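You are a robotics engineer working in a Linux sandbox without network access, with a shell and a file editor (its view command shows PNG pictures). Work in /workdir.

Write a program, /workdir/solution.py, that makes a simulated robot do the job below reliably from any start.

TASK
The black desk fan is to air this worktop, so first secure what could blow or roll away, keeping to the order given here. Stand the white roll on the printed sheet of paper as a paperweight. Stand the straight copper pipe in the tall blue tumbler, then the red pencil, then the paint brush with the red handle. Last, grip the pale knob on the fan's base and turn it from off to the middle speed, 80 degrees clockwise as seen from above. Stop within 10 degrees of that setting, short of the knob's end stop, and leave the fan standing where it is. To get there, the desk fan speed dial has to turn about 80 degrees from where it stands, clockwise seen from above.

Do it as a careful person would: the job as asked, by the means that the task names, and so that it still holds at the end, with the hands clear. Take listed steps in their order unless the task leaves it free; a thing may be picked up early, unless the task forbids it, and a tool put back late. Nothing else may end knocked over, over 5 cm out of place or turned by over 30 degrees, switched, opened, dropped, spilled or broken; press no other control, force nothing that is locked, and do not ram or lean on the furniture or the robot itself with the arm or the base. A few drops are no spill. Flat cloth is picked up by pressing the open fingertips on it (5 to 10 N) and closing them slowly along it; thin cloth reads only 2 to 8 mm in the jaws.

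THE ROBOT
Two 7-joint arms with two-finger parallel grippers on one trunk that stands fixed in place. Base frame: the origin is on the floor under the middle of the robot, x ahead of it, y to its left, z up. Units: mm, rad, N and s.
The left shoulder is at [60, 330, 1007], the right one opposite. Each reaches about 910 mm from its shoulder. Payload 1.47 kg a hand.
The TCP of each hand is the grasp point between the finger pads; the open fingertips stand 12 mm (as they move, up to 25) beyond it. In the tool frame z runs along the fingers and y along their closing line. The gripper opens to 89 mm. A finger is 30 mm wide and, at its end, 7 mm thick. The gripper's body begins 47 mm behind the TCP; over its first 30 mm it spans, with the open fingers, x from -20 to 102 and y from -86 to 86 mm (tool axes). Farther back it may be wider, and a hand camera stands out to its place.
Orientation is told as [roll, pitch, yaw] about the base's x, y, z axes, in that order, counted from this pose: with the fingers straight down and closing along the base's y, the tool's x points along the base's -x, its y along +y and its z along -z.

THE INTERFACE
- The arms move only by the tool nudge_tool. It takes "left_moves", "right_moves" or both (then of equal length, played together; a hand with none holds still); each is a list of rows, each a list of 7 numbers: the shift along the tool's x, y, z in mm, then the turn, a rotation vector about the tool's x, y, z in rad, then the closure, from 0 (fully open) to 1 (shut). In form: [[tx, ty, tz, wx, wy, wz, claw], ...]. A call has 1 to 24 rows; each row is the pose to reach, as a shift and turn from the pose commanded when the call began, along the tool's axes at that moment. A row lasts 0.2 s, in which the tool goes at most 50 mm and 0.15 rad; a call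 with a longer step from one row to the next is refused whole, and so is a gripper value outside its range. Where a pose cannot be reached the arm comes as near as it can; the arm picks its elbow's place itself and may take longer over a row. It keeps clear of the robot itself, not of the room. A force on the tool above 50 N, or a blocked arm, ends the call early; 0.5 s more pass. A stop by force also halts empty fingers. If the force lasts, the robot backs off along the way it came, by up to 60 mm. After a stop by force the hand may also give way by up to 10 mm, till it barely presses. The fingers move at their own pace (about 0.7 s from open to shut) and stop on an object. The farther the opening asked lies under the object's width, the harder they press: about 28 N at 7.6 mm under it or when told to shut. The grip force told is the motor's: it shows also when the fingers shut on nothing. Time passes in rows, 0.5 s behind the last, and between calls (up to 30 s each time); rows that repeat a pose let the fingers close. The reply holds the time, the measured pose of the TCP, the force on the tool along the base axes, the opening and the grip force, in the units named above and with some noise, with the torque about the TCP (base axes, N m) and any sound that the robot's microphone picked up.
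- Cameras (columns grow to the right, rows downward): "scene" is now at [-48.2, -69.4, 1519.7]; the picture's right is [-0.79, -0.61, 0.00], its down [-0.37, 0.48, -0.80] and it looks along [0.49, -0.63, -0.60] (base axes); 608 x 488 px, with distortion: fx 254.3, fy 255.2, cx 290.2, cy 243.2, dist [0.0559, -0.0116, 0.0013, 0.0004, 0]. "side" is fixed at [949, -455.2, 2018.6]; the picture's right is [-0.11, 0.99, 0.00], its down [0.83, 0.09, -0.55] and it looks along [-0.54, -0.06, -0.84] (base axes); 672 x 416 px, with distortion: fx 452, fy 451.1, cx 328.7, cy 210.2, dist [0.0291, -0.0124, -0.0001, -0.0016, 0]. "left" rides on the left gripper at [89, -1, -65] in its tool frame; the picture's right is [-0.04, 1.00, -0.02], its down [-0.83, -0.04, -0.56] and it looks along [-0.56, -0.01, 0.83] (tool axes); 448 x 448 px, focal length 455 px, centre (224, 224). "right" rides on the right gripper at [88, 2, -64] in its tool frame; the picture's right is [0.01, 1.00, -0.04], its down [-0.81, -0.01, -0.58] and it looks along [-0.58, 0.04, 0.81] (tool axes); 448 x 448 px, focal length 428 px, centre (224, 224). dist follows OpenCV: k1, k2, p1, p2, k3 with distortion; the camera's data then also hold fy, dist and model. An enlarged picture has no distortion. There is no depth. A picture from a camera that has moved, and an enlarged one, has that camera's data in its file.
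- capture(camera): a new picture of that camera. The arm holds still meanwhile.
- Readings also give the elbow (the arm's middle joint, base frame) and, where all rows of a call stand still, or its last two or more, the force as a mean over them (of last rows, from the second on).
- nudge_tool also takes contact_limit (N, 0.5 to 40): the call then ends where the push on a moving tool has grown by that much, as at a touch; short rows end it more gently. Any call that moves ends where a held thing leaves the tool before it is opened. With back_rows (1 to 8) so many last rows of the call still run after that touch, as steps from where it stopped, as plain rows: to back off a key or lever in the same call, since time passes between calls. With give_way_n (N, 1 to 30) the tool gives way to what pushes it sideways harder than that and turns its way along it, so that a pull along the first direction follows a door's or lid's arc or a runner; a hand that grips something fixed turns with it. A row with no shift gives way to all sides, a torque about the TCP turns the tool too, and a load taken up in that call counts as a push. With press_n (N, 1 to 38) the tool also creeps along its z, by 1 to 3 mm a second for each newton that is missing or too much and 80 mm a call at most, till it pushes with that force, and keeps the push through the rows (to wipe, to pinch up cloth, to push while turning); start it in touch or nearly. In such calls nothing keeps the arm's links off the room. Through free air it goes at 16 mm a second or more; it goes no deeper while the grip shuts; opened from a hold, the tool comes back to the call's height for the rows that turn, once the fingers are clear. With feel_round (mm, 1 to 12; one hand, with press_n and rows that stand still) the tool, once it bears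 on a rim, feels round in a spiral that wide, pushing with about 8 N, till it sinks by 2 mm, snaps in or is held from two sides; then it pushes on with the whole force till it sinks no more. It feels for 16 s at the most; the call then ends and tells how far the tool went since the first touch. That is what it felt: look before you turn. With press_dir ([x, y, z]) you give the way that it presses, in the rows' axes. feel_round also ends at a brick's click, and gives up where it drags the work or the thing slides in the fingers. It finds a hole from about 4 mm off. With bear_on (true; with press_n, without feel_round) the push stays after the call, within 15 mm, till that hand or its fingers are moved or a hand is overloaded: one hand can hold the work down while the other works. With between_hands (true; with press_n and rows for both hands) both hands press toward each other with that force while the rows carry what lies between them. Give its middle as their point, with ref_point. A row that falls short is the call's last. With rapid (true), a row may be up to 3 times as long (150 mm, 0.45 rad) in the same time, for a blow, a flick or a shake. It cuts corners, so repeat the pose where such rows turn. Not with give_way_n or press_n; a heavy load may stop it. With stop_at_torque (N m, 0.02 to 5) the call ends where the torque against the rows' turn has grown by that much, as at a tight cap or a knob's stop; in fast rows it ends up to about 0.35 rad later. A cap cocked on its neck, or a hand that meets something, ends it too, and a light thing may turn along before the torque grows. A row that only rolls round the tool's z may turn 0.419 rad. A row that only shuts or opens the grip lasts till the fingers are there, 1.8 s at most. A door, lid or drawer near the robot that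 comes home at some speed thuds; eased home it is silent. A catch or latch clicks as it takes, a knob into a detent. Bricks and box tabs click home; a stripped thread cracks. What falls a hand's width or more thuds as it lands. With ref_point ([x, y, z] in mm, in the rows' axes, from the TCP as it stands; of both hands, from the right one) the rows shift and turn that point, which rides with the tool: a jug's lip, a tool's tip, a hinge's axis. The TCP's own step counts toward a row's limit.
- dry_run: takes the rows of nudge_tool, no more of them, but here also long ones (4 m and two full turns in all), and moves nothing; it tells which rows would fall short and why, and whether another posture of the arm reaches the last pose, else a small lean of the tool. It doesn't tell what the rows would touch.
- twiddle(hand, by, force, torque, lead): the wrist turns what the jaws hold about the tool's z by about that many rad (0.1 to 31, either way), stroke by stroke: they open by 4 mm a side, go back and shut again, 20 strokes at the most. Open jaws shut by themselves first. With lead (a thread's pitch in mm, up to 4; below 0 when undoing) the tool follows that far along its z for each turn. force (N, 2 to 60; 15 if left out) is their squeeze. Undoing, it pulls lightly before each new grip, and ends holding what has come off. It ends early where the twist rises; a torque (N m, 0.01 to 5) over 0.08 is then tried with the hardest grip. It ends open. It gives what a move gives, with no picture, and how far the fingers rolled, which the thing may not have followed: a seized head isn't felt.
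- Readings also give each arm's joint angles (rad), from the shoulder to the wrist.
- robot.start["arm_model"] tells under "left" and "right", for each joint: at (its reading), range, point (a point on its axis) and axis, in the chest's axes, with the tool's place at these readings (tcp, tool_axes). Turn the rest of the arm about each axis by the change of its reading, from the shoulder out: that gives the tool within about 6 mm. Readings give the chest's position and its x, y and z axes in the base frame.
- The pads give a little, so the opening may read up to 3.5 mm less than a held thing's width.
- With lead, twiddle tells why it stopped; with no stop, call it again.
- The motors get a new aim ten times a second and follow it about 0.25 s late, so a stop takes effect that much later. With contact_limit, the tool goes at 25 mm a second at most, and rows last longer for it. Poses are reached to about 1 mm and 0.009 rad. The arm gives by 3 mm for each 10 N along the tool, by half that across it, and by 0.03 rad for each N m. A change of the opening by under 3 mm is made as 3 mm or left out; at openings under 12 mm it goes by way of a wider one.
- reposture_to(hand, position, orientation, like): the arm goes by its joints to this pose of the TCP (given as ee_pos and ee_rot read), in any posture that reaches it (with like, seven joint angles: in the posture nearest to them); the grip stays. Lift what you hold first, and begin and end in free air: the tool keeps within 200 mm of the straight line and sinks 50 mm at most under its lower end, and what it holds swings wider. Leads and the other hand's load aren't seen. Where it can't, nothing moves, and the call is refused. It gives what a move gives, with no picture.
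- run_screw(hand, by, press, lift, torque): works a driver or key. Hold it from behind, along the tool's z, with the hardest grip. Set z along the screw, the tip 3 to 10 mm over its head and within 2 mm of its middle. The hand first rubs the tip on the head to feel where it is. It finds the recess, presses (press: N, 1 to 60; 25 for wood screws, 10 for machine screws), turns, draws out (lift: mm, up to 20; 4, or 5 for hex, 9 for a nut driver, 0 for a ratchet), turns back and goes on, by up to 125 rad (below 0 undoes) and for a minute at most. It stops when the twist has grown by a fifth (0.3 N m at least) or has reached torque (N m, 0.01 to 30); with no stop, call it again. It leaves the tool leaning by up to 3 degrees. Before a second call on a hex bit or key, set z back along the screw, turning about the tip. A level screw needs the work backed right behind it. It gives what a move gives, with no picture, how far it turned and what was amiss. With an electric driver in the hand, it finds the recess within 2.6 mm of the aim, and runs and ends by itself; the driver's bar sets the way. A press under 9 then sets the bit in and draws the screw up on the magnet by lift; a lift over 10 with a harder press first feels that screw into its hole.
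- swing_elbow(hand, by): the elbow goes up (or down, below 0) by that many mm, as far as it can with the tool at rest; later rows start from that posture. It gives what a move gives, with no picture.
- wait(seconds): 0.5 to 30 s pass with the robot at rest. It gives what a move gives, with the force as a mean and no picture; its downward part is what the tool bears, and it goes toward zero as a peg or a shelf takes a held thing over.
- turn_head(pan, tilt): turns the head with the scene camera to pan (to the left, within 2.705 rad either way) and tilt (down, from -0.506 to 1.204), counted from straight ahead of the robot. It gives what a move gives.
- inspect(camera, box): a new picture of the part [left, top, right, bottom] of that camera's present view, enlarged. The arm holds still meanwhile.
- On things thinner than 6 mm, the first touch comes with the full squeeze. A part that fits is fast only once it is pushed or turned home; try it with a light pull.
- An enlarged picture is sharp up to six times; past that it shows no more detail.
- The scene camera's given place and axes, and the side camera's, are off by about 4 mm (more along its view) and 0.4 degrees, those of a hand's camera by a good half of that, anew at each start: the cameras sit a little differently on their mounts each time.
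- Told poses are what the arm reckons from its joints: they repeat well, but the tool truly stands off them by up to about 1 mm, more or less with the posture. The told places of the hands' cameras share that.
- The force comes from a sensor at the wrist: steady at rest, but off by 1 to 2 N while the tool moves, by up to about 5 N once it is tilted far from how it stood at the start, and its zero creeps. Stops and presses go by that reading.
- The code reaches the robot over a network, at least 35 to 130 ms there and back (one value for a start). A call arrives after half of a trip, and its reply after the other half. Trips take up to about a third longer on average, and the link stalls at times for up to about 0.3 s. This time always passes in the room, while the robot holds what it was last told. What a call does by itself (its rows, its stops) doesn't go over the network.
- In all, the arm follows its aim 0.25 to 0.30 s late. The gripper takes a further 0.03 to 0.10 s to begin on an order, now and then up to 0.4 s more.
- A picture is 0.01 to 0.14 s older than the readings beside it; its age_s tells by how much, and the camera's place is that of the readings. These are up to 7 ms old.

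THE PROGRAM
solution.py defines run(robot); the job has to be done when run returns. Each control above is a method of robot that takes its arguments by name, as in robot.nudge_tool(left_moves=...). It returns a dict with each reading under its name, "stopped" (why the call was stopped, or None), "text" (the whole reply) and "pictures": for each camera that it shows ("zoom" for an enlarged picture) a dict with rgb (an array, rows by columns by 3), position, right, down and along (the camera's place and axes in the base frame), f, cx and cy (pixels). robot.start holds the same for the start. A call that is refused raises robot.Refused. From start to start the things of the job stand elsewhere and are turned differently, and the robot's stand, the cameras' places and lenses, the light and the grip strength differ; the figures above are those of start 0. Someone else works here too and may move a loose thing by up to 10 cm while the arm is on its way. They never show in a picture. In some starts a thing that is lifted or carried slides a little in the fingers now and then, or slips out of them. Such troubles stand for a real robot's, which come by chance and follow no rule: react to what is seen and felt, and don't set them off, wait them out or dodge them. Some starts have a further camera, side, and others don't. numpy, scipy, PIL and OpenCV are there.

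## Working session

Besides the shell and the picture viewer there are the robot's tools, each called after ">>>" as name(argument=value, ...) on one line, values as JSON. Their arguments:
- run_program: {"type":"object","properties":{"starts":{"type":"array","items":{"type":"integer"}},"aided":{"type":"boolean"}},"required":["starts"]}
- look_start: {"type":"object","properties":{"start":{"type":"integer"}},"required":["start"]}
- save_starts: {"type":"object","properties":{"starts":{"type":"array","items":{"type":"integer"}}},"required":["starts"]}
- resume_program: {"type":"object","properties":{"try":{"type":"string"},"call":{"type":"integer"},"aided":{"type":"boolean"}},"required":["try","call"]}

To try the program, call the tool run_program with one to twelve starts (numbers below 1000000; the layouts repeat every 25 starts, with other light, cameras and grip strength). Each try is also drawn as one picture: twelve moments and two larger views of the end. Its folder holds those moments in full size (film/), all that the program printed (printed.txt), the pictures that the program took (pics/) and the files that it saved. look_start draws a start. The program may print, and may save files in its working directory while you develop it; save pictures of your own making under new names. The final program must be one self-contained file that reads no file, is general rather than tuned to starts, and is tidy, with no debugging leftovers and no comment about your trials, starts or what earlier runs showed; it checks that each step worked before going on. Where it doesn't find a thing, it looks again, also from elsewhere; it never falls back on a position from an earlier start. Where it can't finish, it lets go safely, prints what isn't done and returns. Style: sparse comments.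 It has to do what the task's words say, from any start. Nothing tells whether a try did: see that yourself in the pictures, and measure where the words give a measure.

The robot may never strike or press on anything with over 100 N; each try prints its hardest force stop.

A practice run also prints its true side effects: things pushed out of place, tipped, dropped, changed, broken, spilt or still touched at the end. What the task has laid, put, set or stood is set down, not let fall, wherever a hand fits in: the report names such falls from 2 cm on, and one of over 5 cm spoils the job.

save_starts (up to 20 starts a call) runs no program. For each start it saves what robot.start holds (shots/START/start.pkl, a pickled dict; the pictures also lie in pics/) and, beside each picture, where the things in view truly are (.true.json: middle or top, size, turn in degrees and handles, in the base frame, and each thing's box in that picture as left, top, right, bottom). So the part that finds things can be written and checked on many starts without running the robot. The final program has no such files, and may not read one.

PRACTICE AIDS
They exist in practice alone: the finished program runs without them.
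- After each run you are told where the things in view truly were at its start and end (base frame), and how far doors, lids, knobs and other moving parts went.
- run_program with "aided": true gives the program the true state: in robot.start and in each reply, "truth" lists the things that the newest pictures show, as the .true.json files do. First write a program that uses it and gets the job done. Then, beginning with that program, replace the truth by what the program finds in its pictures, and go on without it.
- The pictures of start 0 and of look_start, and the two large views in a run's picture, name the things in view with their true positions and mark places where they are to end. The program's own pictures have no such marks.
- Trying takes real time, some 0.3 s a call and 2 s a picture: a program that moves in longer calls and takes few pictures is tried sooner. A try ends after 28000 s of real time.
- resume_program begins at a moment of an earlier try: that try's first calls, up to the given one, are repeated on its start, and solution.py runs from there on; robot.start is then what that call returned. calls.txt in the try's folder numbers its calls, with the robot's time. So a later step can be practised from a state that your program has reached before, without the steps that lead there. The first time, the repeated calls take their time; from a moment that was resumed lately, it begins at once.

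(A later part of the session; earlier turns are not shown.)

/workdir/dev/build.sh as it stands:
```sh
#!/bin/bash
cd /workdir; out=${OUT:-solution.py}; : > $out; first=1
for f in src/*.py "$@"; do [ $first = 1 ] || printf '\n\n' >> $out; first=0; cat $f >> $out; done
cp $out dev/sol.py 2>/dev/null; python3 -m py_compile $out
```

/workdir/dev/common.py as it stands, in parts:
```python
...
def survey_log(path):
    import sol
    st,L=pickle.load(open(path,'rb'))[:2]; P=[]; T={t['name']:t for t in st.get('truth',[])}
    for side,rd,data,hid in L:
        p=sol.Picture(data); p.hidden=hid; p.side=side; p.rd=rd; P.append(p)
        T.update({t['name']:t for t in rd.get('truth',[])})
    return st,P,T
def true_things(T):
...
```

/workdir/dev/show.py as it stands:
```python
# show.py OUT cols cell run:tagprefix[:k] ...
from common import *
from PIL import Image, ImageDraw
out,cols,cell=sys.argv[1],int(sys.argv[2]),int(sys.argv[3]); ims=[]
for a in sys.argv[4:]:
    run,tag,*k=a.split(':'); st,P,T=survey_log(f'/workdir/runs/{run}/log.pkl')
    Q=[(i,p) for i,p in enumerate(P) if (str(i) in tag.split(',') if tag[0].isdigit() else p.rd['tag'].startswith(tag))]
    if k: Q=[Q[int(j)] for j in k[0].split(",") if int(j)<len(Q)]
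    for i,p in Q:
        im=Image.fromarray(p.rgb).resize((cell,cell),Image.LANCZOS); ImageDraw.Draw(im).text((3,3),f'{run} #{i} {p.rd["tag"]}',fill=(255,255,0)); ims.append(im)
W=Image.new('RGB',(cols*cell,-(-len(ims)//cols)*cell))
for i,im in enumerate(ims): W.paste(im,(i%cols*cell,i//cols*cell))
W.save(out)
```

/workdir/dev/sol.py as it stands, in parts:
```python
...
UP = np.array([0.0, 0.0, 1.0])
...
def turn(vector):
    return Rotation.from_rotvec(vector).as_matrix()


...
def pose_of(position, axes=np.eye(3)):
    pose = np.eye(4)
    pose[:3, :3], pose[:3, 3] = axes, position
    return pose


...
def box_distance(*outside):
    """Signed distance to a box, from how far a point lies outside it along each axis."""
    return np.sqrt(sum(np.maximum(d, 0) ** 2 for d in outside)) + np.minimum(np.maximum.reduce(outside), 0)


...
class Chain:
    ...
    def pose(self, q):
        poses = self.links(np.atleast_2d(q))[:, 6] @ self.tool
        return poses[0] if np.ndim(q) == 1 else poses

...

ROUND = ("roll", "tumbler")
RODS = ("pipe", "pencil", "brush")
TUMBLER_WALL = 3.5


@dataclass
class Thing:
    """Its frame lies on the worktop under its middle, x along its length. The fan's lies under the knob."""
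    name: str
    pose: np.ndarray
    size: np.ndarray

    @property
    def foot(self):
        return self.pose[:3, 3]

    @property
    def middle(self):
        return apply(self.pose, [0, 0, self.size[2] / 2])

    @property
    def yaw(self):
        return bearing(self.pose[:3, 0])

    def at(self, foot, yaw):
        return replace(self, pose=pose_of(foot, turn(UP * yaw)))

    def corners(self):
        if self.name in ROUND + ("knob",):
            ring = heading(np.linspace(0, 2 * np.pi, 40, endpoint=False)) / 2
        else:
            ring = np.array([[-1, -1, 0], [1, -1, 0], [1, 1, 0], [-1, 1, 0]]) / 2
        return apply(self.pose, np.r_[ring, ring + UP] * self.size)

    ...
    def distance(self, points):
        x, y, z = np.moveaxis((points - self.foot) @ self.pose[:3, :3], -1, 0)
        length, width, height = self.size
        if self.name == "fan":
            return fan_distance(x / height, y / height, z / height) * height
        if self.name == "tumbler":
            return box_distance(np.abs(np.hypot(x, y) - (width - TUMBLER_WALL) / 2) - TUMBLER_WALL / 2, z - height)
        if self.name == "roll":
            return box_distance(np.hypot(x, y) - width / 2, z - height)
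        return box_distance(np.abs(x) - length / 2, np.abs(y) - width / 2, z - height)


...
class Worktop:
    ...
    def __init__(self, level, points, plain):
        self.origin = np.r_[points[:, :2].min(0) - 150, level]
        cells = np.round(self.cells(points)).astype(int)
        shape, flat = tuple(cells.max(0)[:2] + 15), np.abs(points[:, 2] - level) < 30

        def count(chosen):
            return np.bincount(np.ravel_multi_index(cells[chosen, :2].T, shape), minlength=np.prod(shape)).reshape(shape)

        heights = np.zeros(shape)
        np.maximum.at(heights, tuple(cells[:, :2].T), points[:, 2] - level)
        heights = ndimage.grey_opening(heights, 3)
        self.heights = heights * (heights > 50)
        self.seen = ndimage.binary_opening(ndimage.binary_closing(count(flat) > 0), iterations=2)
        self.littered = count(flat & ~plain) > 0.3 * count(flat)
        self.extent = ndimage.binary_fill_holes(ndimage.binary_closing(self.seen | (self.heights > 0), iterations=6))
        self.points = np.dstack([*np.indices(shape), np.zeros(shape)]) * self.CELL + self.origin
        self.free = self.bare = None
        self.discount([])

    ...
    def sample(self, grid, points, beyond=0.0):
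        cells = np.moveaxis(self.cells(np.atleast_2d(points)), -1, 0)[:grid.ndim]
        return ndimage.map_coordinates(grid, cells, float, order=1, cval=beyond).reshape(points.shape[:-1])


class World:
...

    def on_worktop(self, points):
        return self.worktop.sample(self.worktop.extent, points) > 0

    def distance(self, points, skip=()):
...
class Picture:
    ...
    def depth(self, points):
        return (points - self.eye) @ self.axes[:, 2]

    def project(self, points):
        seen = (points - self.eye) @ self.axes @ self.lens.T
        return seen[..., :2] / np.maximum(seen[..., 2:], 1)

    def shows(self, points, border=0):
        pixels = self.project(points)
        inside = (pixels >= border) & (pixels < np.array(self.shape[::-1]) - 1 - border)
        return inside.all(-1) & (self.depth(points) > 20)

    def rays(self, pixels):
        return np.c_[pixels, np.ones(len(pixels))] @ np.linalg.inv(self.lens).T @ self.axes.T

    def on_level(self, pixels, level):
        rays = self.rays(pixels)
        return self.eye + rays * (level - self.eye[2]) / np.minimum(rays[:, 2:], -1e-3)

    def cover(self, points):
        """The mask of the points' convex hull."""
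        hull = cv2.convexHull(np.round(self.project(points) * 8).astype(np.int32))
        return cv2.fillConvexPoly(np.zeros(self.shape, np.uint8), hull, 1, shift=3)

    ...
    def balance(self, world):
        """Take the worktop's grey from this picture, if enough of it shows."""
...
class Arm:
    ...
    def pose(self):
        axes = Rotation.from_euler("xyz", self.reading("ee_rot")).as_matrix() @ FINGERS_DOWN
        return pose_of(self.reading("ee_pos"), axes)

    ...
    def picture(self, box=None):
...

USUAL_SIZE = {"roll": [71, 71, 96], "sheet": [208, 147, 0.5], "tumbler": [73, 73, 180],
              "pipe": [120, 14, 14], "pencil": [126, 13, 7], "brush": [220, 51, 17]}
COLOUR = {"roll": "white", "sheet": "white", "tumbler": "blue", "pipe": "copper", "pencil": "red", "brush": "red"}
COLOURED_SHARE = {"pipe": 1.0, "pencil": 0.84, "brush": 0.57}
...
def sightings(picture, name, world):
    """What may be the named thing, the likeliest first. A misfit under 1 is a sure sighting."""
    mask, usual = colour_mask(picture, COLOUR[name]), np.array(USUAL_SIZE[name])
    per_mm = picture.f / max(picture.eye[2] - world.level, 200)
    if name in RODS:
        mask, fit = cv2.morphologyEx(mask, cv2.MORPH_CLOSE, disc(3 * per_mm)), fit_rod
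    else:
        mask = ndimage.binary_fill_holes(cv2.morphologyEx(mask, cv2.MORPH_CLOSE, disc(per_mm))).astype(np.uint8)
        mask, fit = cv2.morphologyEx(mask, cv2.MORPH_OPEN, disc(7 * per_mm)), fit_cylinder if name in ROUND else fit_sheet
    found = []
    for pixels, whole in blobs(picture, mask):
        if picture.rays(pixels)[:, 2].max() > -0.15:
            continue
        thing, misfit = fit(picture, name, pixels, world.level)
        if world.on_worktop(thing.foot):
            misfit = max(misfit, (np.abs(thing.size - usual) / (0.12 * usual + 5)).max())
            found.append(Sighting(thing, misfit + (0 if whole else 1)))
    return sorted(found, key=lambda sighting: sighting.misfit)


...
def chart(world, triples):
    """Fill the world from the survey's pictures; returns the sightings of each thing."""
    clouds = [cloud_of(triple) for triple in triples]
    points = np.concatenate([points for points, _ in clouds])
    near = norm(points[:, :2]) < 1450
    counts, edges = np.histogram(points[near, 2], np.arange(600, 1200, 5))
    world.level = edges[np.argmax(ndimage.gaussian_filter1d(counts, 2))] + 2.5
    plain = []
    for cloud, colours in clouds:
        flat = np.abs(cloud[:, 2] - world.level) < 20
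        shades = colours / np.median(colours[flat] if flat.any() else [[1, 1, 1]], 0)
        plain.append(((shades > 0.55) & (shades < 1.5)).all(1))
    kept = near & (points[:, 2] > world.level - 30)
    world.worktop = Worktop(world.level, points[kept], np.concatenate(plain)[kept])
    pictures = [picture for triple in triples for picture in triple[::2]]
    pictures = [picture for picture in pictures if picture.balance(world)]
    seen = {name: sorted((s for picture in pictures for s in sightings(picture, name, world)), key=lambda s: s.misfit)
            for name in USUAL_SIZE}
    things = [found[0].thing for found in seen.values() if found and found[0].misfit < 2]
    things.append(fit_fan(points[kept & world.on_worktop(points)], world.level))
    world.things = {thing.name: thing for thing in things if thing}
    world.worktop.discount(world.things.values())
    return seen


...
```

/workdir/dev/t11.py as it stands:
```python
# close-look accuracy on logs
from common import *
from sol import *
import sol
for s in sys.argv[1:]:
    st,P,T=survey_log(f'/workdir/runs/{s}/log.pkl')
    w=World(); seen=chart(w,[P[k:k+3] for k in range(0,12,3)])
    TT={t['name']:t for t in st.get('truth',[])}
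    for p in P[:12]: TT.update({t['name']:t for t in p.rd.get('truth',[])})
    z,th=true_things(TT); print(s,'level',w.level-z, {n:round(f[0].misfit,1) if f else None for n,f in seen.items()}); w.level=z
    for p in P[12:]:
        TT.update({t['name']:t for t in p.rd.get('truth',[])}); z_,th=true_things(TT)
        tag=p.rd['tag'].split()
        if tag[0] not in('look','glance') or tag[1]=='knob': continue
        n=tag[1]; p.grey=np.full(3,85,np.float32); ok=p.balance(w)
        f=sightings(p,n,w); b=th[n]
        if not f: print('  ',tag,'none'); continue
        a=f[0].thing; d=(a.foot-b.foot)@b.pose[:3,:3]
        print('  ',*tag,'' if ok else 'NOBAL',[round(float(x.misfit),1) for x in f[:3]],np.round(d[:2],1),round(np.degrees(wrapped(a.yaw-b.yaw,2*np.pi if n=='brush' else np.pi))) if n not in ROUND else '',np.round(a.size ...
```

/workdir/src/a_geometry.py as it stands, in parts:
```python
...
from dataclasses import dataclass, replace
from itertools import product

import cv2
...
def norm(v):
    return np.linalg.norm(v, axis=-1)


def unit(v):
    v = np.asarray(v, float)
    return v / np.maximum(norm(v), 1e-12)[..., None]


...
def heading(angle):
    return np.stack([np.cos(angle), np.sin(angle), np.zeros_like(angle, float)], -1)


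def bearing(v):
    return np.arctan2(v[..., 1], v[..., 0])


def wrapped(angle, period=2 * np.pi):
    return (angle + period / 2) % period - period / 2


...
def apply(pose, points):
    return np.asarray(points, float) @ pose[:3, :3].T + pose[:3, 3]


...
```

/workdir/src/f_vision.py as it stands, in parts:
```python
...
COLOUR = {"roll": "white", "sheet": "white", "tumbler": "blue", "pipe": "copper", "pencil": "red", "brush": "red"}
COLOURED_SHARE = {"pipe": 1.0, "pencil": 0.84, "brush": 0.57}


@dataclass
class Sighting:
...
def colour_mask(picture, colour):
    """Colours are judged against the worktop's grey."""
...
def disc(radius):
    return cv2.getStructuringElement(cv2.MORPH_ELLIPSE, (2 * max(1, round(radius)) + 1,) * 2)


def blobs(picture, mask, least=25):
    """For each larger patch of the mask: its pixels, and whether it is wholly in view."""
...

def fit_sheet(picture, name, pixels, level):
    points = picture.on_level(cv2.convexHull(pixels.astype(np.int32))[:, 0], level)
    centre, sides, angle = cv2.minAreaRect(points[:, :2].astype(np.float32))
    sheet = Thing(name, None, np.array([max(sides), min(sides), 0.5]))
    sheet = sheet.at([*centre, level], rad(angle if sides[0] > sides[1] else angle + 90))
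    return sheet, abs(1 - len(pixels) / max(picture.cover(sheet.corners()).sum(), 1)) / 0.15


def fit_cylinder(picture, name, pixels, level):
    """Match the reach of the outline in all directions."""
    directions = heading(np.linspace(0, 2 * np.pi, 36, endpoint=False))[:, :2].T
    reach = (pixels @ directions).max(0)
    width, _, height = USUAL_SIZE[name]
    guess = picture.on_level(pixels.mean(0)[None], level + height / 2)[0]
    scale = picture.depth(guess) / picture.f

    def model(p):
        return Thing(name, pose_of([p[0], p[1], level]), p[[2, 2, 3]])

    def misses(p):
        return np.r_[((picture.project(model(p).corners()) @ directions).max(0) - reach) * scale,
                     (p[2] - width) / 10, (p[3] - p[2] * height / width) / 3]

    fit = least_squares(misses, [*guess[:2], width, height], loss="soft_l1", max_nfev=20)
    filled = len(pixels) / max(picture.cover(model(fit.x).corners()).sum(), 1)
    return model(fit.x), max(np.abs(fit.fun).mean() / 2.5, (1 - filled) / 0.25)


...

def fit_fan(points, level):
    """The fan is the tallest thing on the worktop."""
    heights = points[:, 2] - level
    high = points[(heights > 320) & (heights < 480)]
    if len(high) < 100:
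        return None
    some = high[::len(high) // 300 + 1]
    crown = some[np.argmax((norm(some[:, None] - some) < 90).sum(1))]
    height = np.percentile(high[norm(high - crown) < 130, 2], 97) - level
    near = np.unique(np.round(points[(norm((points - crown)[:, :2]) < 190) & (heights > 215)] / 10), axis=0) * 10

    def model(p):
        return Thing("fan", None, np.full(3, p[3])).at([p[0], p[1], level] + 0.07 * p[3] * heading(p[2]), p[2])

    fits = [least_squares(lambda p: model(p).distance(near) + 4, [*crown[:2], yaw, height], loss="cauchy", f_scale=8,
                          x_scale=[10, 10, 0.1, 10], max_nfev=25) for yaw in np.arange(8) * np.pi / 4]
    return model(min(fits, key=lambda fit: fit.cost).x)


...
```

View /tmp/m.png

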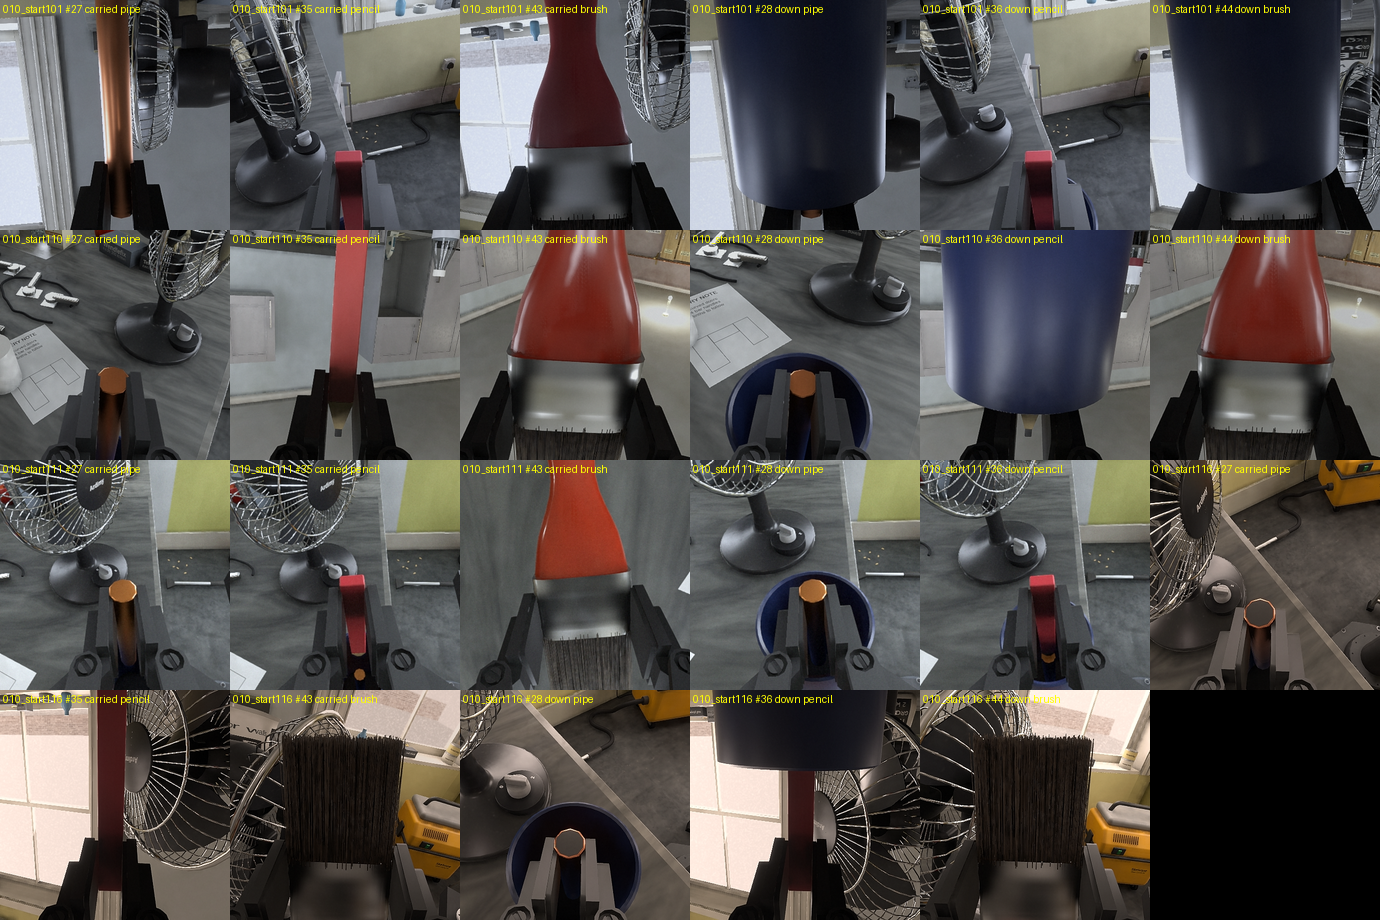

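View /tmp/m2.png

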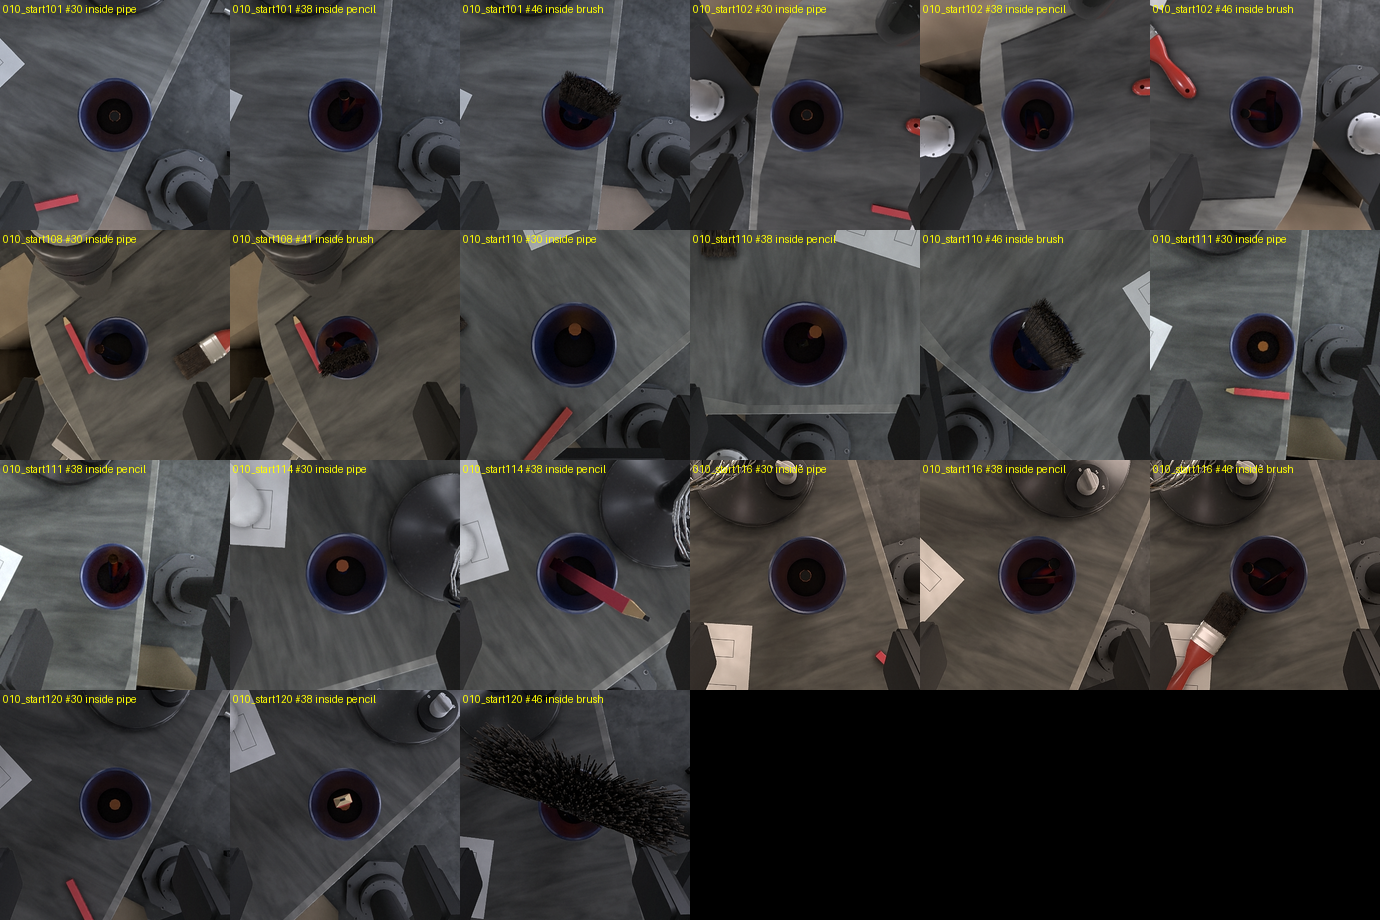

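```bash
cd /workdir
python3 dev/show.py /tmp/m.png 4 330 $(for s in 101 102 103 106 110 111 116 120; do echo "010_start$s:placed"; done)
```

```text
(no output)
```

View /tmp/m.png

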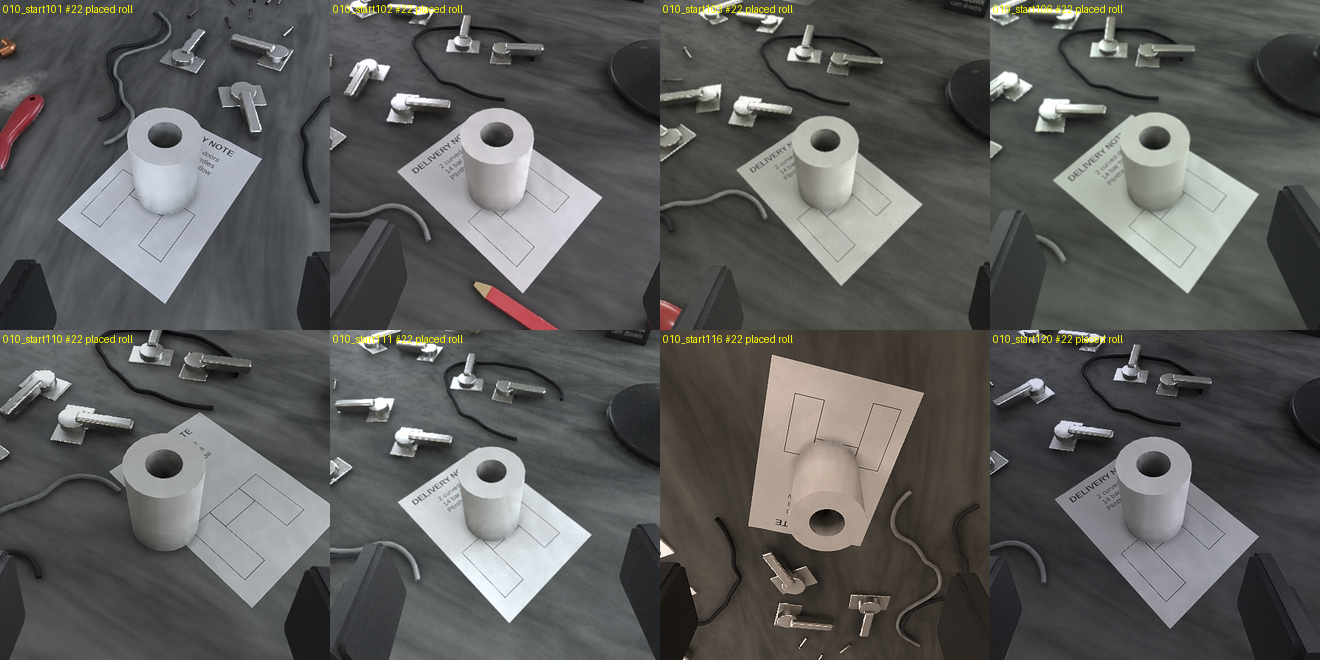

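```bash
cd /workdir && python3 - <<'E'
import sys; sys.path.insert(0,'dev')
from common import *
st,P,T=survey_log('runs/010_start110/log.pkl')
for p in P[14:24]:
    for t in p.rd['truth']:
        if t['name']=='delivery note': print(p.rd['tag'],p.rd['t'],t['centre'],t['own_corners'])
E
sed -n 55,72p runs/010_start110/calls.txt | cut -c1-200
```

```text
look sheet 54.2 [713.0, 507.0, 944.0] [[582.0, 541.0, 943.0], [637.0, 395.0, 943.0], [844.0, 473.0, 944.0], [789.0, 619.0, 943.0]]
look roll 56.4 [713.0, 507.0, 944.0] [[582.0, 541.0, 943.0], [637.0, 395.0, 943.0], [844.0, 473.0, 944.0], [789.0, 619.0, 943.0]]
glance roll 59.9 [713.0, 507.0, 944.0] [[582.0, 541.0, 943.0], [637.0, 395.0, 943.0], [844.0, 473.0, 944.0], [789.0, 619.0, 943.0]]
closed roll 66.6 [713.0, 507.0, 944.0] [[582.0, 541.0, 943.0], [637.0, 395.0, 943.0], [844.0, 473.0, 944.0], [789.0, 619.0, 943.0]]
lifted roll 69.1 [713.0, 507.0, 944.0] [[582.0, 541.0, 943.0], [637.0, 395.0, 943.0], [844.0, 473.0, 944.0], [789.0, 619.0, 943.0]]
carried roll 72.0 [713.0, 507.0, 944.0] [[582.0, 541.0, 943.0], [637.0, 395.0, 943.0], [844.0, 473.0, 944.0], [789.0, 619.0, 943.0]]
down roll 76.1 [737.0, 440.0, 944.0] [[604.0, 470.0, 943.0], [664.0, 326.0, 943.0], [869.0, 410.0, 944.0], [809.0, 555.0, 943.0]]
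after roll 81.1 [736.0, 440.0, 944.0] [[604.0, 469.0, 943.0], [664.0, 325.0, 943.0], [869.0, 410.0, 944.0], [809.0, 554.0, 943.0]]
placed roll 84.2 [736.0, 440.0, 944.0] [[604.0, 469.0, 943.0], [664.0, 325.0, 943.0], [869.0, 410.0, 944.0], [809.0, 554.0, 943.0]]
look pipe 86.6 [736.0, 440.0, 944.0] [[604.0, 469.0, 943.0], [664.0, 325.0, 943.0], [869.0, 410.0, 944.0], [809.0, 554.0, 943.0]]
55 79.9 s nudge_tool
56 81.1 s nudge_tool
57 81.2 s capture
58 84.2 s reposture_to
59 84.3 s capture
60 86.6 s reposture_to
61 86.7 s capture
62 90.2 s reposture_to
63 90.3 s capture
64 92.0 s nudge_tool
65 93.4 s nudge_tool
66 94.6 s nudge_tool
67 97.0 s nudge_tool
68 97.8 s nudge_tool
69 99.4 s nudge_tool
70 99.5 s capture
71 102.0 s nudge_tool
72 102.0 s capture
```

```bash
cd /workdir && python3 - <<'E'
import re
def sub(f,a,b,n=1):
    s=open(f).read(); assert a in s,(f,a); open(f,'w').write(s.replace(a,b) if n==0 else s.replace(a,b,n))
f='src/c_world.py'
sub(f,'''ROUND = ("roll", "tumbler")
RODS = ("pipe", "pencil", "brush")
TUMBLER_WALL = 3.5
''','''ROUND = ("roll", "tumbler")
RODS = ("pipe", "pencil", "brush")
USUAL_SIZE = {"roll": [71, 71, 96], "sheet": [208, 147, 0.5], "tumbler": [73, 73, 180],
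              "pipe": [120, 14, 14], "pencil": [126, 13, 7], "brush": [220, 51, 17]}
TUMBLER_WALL = 3.5
''')
sub(f,'''    def corners(self):
        if self.name in ROUND + ("knob",):''','''    @property
    def upright(self):
        return self.pose[2, 2] > 0.9

    def corners(self):
        if self.name in ROUND:''')
sub(f,'''    def at(self, foot, yaw):
        return replace(self, pose=pose_of(foot, turn(UP * yaw)))

    @property
    def upright(self):
        return self.pose[2, 2] > 0.9
''','''    @property
    def upright(self):
        return self.pose[2, 2] > 0.9

    def at(self, foot, yaw):
        return replace(self, pose=pose_of(foot, turn(UP * yaw)))
''')
sub(f,'''            return box_distance(np.hypot(x, y) - width / 2, z - height)
        return''','''            return box_distance(np.hypot(x, y) - width / 2, np.abs(z - height / 2) - height / 2)
        return''')
sub(f,'''        self.extent = ndimage.binary_fill_holes(ndimage.binary_closing(self.seen | (self.heights > 0), iterations=6))
''','''        extent = ndimage.binary_fill_holes(ndimage.binary_closing(self.seen | (self.heights > 0), iterations=6))
        self.inland = (ndimage.distance_transform_edt(extent) - ndimage.distance_transform_edt(~extent)) * self.CELL
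''')
sub(f,'''    def on_worktop(self, points):
        return self.worktop.sample(self.worktop.extent, points) > 0
''','''    def inland(self, points):
        """How far each point lies within the worktop's edge."""
        return self.worktop.sample(self.worktop.inland, points, -500.0)
''')
f='src/f_vision.py'
sub(f,'''USUAL_SIZE = {"roll": [71, 71, 96], "sheet": [208, 147, 0.5], "tumbler": [73, 73, 180],
              "pipe": [120, 14, 14], "pencil": [126, 13, 7], "brush": [220, 51, 17]}
''','')
sub(f,'world.on_worktop(thing.foot)','world.inland(thing.foot) > -120')
sub(f,'world.on_worktop(points)','(world.inland(points) > 0)')
E
dev/build.sh; cat > dev/cache.py <<'E'
# world of a logged run (cached), with per-picture truth
from common import *
from sol import *
def logged(run):
    st,P,T=survey_log(f'/workdir/runs/{run}/log.pkl'); c=f'/tmp/w_{run}.pkl'
    if os.path.exists(c): w=pickle.load(open(c,'rb'))
    else:
        w=World(); chart(w,[P[k:k+3] for k in range(0,12,3)]); pickle.dump(w,open(c,'wb'))
    TT={t['name']:t for t in st.get('truth',[])}; grey={}
    for i,p in enumerate(P):
        TT.update({t['name']:t for t in p.rd.get('truth',[])}); p.T=dict(TT)
        if i>=11: w.level,p.th=true_things(TT)[0] if i==11 else w.level,true_things(TT)[1]
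        p.grey=grey.get(p.side,np.full(3,85,np.float32)); p.balance(w); grey[p.side]=p.grey; p.tag=p.rd['tag']
    return w,P
RUNS=sorted(os.path.basename(r) for r in glob.glob('/workdir/runs/010_*'))
E
cat > dev/t12.py <<'E'
from cache import *
for s in RUNS:
    w,P=logged(s); out=[]
    for p in P:
        if p.tag.startswith('inside'):
            f=sightings(p,'tumbler',w); b=p.th['tumbler']
            out.append(f"{p.tag[7:]} "+(f"{f[0].misfit:.1f} {np.round((f[0].thing.foot-b.foot)[:2])} {np.round(f[0].thing.size-b.size)[1:]}" if f else 'none'))
    print(s[-3:],*out,sep=' | ')
E
python3 dev/t12.py
```

```text
101 | pipe 0.4 [-1.  0.] [3. 5.] | pencil 0.4 [-0.  0.] [3. 5.] | brush 11.8 [-4.  3.] [-129. -321.]
102 | pipe 0.6 [1. 2.] [3. 6.] | pencil 0.6 [2. 2.] [3. 6.] | brush 0.6 [ 1. -2.] [3. 6.]
103 | pipe 0.2 [-1. -1.] [2. 1.] | pencil 0.2 [-0. -1.] [2. 2.] | brush 5.0 [ 211. -107.] [ -47. -127.]
105
106 | pipe 0.3 [-0. -0.] [2. 3.] | pencil 0.3 [-1.  0.] [2. 3.] | brush 0.3 [-0. -0.] [2. 3.]
108 | pipe 0.1 [ 0. -3.] [1. 1.] | brush 2.7 [ -5. -36.] [-27. -71.]
110 | pipe 0.4 [1. 1.] [2. 2.] | pencil 0.4 [1. 0.] [2. 2.] | brush 7.8 [-30.  58.] [-110. -190.]
111 | pipe 0.3 [2. 2.] [2. 3.] | pencil 0.3 [2. 2.] [2. 3.]
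112 | pipe 0.4 [-2.  0.] [1. 1.] | pencil 0.4 [-1.  0.] [1. 1.] | brush 11.7 [ 2. -2.] [-122. -302.]
114 | pipe 0.4 [ 0. -2.] [2. 4.] | pencil 3.0 [  5. -14.] [ -7. -19.]
116 | pipe 0.3 [-2. -1.] [1. 0.] | pencil 0.3 [-2. -2.] [1. 0.] | brush 0.4 [-2. -1.] [1. 0.]
120 | pipe 0.5 [1. 1.] [1. 1.] | pencil 0.5 [0. 1.] [1. 1.] | brush 7.8 [36. 57.] [ -89. -220.]
```

```bash
cd /workdir && cat > dev/ed.py <<'E'
def sub(f,a,b,n=1):
    f='/workdir/'+f; s=open(f).read(); assert a in s,(f,a); open(f,'w').write(s.replace(a,b) if n==0 else s.replace(a,b,n))
def cut(f,a,b,new):
    """replace from a up to (not including) b; b=None -> end"""
    f='/workdir/'+f; s=open(f).read(); i=s.index(a); j=len(s) if b is None else s.index(b,i); open(f,'w').write(s[:i]+new+s[j:])
E
python3 - <<'E'
import sys; sys.path.insert(0,'dev')
from ed import *
f='src/f_vision.py'
cut(f,'def fit_cylinder','def fit_fan','''def fit_cylinder(picture, name, pixels, level, lying=None):
    """Match the reach of the outline in all directions. For a cylinder on its side, lying is a guess at its bearing."""
    directions = heading(np.linspace(0, 2 * np.pi, 36, endpoint=False))[:, :2].T
    reach = (pixels @ directions).max(0)
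    width, _, height = USUAL_SIZE[name]
    guess = picture.on_level(pixels.mean(0)[None], level + height / 2)[0]
    scale = picture.depth(guess) / picture.f

    def model(p):
        pose = pose_of([p[0], p[1], level])
        if lying is not None:
            axes = turn(UP * (bearing(-guess) + wrapped(p[4] - bearing(-guess), np.pi))) @ turn([0, np.pi / 2, 0])
            pose = pose @ pose_of(p[2] / 2 * UP, axes) @ pose_of(-p[3] / 2 * UP)
        return Thing(name, pose, p[[2, 2, 3]])

    def misses(p):
        return np.r_[((picture.project(model(p).corners()) @ directions).max(0) - reach) * scale,
                     (p[2] - width) / 10, (p[3] - p[2] * height / width) / 3]

    fit = least_squares(misses, [*guess[:2], width, height] + [lying] * (lying is not None), loss="soft_l1", max_nfev=20)
    filled = len(pixels) / max(picture.cover(model(fit.x).corners()).sum(), 1)
    return model(fit.x), max(np.abs(fit.fun).mean() / 2.5, (1 - filled) / 0.25)


def fit_roll(picture, name, pixels, level):
    """Its outline can be much the same standing or lying; the hole tells which."""
    white, fits = colour_mask(picture, "white"), []
    for lying in (None, 0.0, 1.0, 2.0):
        roll, misfit = fit_cylinder(picture, name, pixels, level, lying)
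        facing = unit(picture.eye - roll.middle) @ roll.pose[:3, 2]
        hole = picture.cover(apply(roll.pose, 8 * heading(np.arange(7.0)) + UP * roll.size[2] * (facing > 0)))
        fits.append((roll, misfit + (abs(facing) > 0.45 and (hole & white).sum() > 0.5 * hole.sum())))
        if fits[0][1] < 0.4:
            break
    return min(fits, key=lambda fit: fit[1])


def fit_hole(picture, name, pixels, level):
    """A standing roll from its hole alone, for when its outline merges with the sheet's."""
    usual, drop = np.array(USUAL_SIZE[name]), picture.eye[2] - level
    short, long = 4 * np.sqrt(np.abs(np.linalg.eigvalsh(np.cov(picture.on_level(pixels, level)[:, :2].T)))) + 0.01
    height = 1 / (1 / drop + ROLL_HOLE * usual[0] / usual[2] / long)
    centre = picture.on_level(pixels, level + height).mean(0)
    roll = Thing(name, pose_of(centre - height * UP), usual * height / usual[2])
    return roll, max(0.8, (1 - short / long) / 0.3, (1 - shown_share(picture, roll)) / 0.05)


def filled_mask(picture, name):
    mask = cv2.morphologyEx(colour_mask(picture, COLOUR[name]), cv2.MORPH_CLOSE, disc(1))
    return ndimage.binary_fill_holes(mask).astype(np.uint8)


def shown_share(picture, thing):
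    """The share of the thing's place in the picture that has its colour."""
    length, width, height = thing.size
    if thing.name in RODS:
        coloured = length * COLOURED_SHARE[thing.name]
        middle = pose_of([(length - coloured) / 2 * (thing.name == "brush"), 0, 0])
        thing = Thing(thing.name, thing.pose @ middle, np.array([coloured, min(width, 12), height]))
    place = picture.cover(thing.corners()) > picture.hidden
    near = cv2.dilate(filled_mask(picture, thing.name), disc(5 * picture.f / norm(picture.eye - thing.middle)))
    return near[place].mean() if place.any() else 0.0


def sightings(picture, name, world):
    """What may be the named thing, the likeliest first. A misfit under 1 is a sure sighting."""
    mask, usual = colour_mask(picture, COLOUR[name]), np.array(USUAL_SIZE[name])
    per_mm = picture.f / max(picture.eye[2] - world.level, 200)
    if name in RODS:
        clues = [(cv2.morphologyEx(mask, cv2.MORPH_CLOSE, disc(3 * per_mm)), fit_rod)]
    else:
        filled = filled_mask(picture, name)
        fit = {"sheet": fit_sheet, "tumbler": fit_cylinder, "roll": fit_roll}[name]
        if name == "sheet" and "roll" in world.things and picture.shows(world.things["roll"].middle):
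            behind = cv2.dilate(picture.cover(world.things["roll"].corners()), disc(5 * per_mm))
            filled, fit = filled & (1 - behind), partial(fit_sheet, behind=behind)
        clues = [(cv2.morphologyEx(filled, cv2.MORPH_OPEN, disc(7 * per_mm)), fit)]
        if name == "roll":
            clues.append((cv2.morphologyEx(filled & (1 - mask), cv2.MORPH_OPEN, disc(4 * per_mm)), fit_hole))
    found = []
    for mask, fit in clues:
        for pixels, whole in blobs(picture, mask):
            if picture.rays(pixels)[:, 2].max() > -0.15:
                continue
            thing, misfit = fit(picture, name, pixels, world.level)
            if world.inland(thing.foot) > -120:
                misfit = max(misfit, (np.abs(thing.size - usual) / (0.12 * usual + 5)).max())
                found.append(Sighting(thing, misfit + (0 if whole else 1)))
    return sorted(found, key=lambda sighting: sighting.misfit)


''')
sub(f,'def fit_sheet(picture, name, pixels, level):','def fit_sheet(picture, name, pixels, level, behind=0):')
sub(f,'max(picture.cover(sheet.corners()).sum(), 1)','max((picture.cover(sheet.corners()) > behind).sum(), 1)')
sub(f,'COLOURED_SHARE = {"pipe": 1.0, "pencil": 0.84, "brush": 0.57}\n','COLOURED_SHARE = {"pipe": 1.0, "pencil": 0.84, "brush": 0.57}\nROLL_HOLE = 0.42\n')
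sub('src/a_geometry.py','from itertools import product\n','from functools import partial\nfrom itertools import product\n')
E
dev/build.sh; cat > dev/t12.py <<'E'
from cache import *
r=lambda v:np.round(v).astype(int)
for s in RUNS:
    w,P=logged(s); out=[]
    for p in P:
        t=p.tag.split()
        if p.tag in('placed roll','look roll'):
            t0=time.time(); f=sightings(p,'roll',w); b=p.th['roll']
            out.append(f"{t[0]} "+(f"{f[0].misfit:.1f} {f[0].thing.upright:d} {r((f[0].thing.foot-b.foot)[:2])} {r(f[0].thing.size-b.size)[1:]} {time.time()-t0:.1f}s" if f else 'none'))
            if t[0]=='placed':
                w.things['roll']=f[0].thing; f=sightings(p,'sheet',w); b=p.th['sheet']; out.append(f"sheet {f[0].misfit:.1f} {r((f[0].thing.foot-b.foot)[:2])}")
        if t and t[0]=='glance': out.append(f"{t[1][:3]} {shown_share(p,p.th[t[1]]):.2f}")
        if t and t[0]=='down' and t[1]!='roll': out.append(f"T {shown_share(p,p.th['tumbler']):.2f}")
    print(s[-3:],*out,sep='|')
E
python3 dev/t12.py
```

```text
101|look 0.3 1 [ 0 -1] [0 2] 0.2s|rol 1.00|placed 0.8 1 [-2 -6] [5 7] 0.2s|sheet 0.5 [ 1 -2]|pip 1.00|T 1.00|pen 1.00|T 0.22|bru 1.00|T 1.00
102|look 0.5 1 [2 3] [2 2] 0.3s|rol 1.00|placed 0.8 1 [-5 -2] [5 7] 0.3s|sheet 0.7 [ 2 -4]|pip 1.00|T 0.86|pen 1.00|T 1.00|bru 1.00|T 0.00
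103|look 0.1 1 [-1 -1] [1 0] 0.2s|rol 1.00|placed 0.8 1 [-6  5] [4 4] 0.4s|sheet 0.2 [-2  0]|pip 1.00|T 0.67|pen 1.00|T 0.53|bru 1.00|T 0.00
105|look 0.1 1 [-1  2] [0 2] 0.1s|rol 1.00|placed 0.8 1 [-3  4] [5 7] 0.2s|sheet 0.3 [1 1]|pip 1.00
106|look 0.1 1 [0 0] [-1 -1] 0.1s|rol 1.00|placed 0.8 1 [2 4] [2 4] 0.4s|sheet 0.3 [-1 -1]|pip 0.94|T 0.86|pen 1.00|pen 1.00|T 0.57|bru 0.97|T 0.00
108|look 0.1 1 [ 0 -3] [-1 -1] 0.2s|rol 1.00|placed 0.8 1 [-8 -1] [3 4] 0.3s|sheet 0.2 [-2 -1]|pip 1.00|T 1.00|bru 1.00|T 0.86
110|look 0.1 1 [-1  0] [ 0 -1] 0.1s|rol 1.00|placed 3.9 0 [275 112] [-54 -58] 0.2s|sheet 2.0 [7 7]|pip 1.00|T 0.89|pen 0.98|T 1.00|bru 1.00|T 0.00
111|look 0.2 1 [-2  2] [0 0] 0.2s|rol 1.00|placed 0.8 1 [-2  7] [4 5] 0.3s|sheet 0.3 [1 3]|pip 1.00|T 0.86|pen 1.00|T 0.48|bru 1.00
112|look 0.4 1 [ 1 -1] [-1  0] 0.1s|rol 1.00|placed 0.8 1 [-4 -1] [3 4] 0.2s|sheet 0.4 [ 1 -1]|pip 0.98|T 0.69|pen 1.00|T 0.69|bru 1.00|bru 1.00|T 1.00
114|look 0.2 1 [ 1 -3] [-1 -1] 0.2s|rol 1.00|placed 0.8 1 [-7 -3] [2 2] 0.2s|sheet 0.6 [-1 -3]|pip 1.00|T 0.50|pen 0.95|T 0.40|bru 1.00
116|look 0.1 1 [0 0] [-1 -2] 0.2s|rol 1.00|placed 0.8 1 [-7 -5] [4 4] 0.2s|sheet 0.4 [-2  0]|pip 0.91|T 0.89|pen 1.00|T 1.00|bru 0.98|T 0.00
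120|look 0.5 1 [-2  3] [0 0] 0.3s|rol 1.00|placed 0.8 1 [-4  2] [3 5] 0.3s|sheet 1.6 [3 2]|pip 1.00|T 0.92|pen 0.98|T 1.00|bru 0.95|T 0.12
```

```bash
cd /workdir && python3 - <<'E'
import sys; sys.path.insert(0,'dev')
from ed import *
f='src/f_vision.py'
sub(f,'ROLL_HOLE = 0.42','ROLL_HOLE = 0.44')
sub(f,'''    return roll, max(0.8, (1 - short / long) / 0.3, (1 - shown_share(picture, roll)) / 0.05)''','''    top = Thing(name, pose_of(centre), roll.size * [1, 1, 0])
    return roll, max(0.8, (1 - short / long) / 0.3, (1 - shown_share(picture, top)) / 0.05)''')
E
dev/build.sh; python3 dev/t12.py | cut -d'|' -f1,4,5
```

```text
101|placed 0.8 1 [-1 -4] [2 4] 0.2s|sheet 0.5 [ 1 -2]
102|placed 0.8 1 [-3 -3] [3 3] 0.3s|sheet 0.7 [ 2 -4]
103|placed 0.8 1 [-4  3] [1 1] 0.4s|sheet 0.2 [-2  0]
105|placed 0.8 1 [-1  2] [3 4] 0.2s|sheet 0.3 [1 1]
106|placed 0.8 1 [0 1] [0 0] 0.4s|sheet 0.3 [-1 -1]
108|placed 0.8 1 [-5 -1] [1 1] 0.3s|sheet 0.2 [-2 -1]
110|placed 0.8 1 [-3  2] [3 3] 0.2s|sheet 1.5 [1 0]
111|placed 0.8 1 [-1  5] [2 2] 0.3s|sheet 0.3 [1 3]
112|placed 0.8 1 [-1 -1] [1 1] 0.2s|sheet 0.4 [ 1 -1]
114|placed 0.8 1 [-4 -3] [-1 -1] 0.2s|sheet 0.6 [-1 -3]
116|placed 0.8 1 [-5 -4] [1 1] 0.2s|sheet 0.4 [-2  0]
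120|placed 0.8 1 [-1  1] [1 1] 0.3s|sheet 1.6 [3 2]
```

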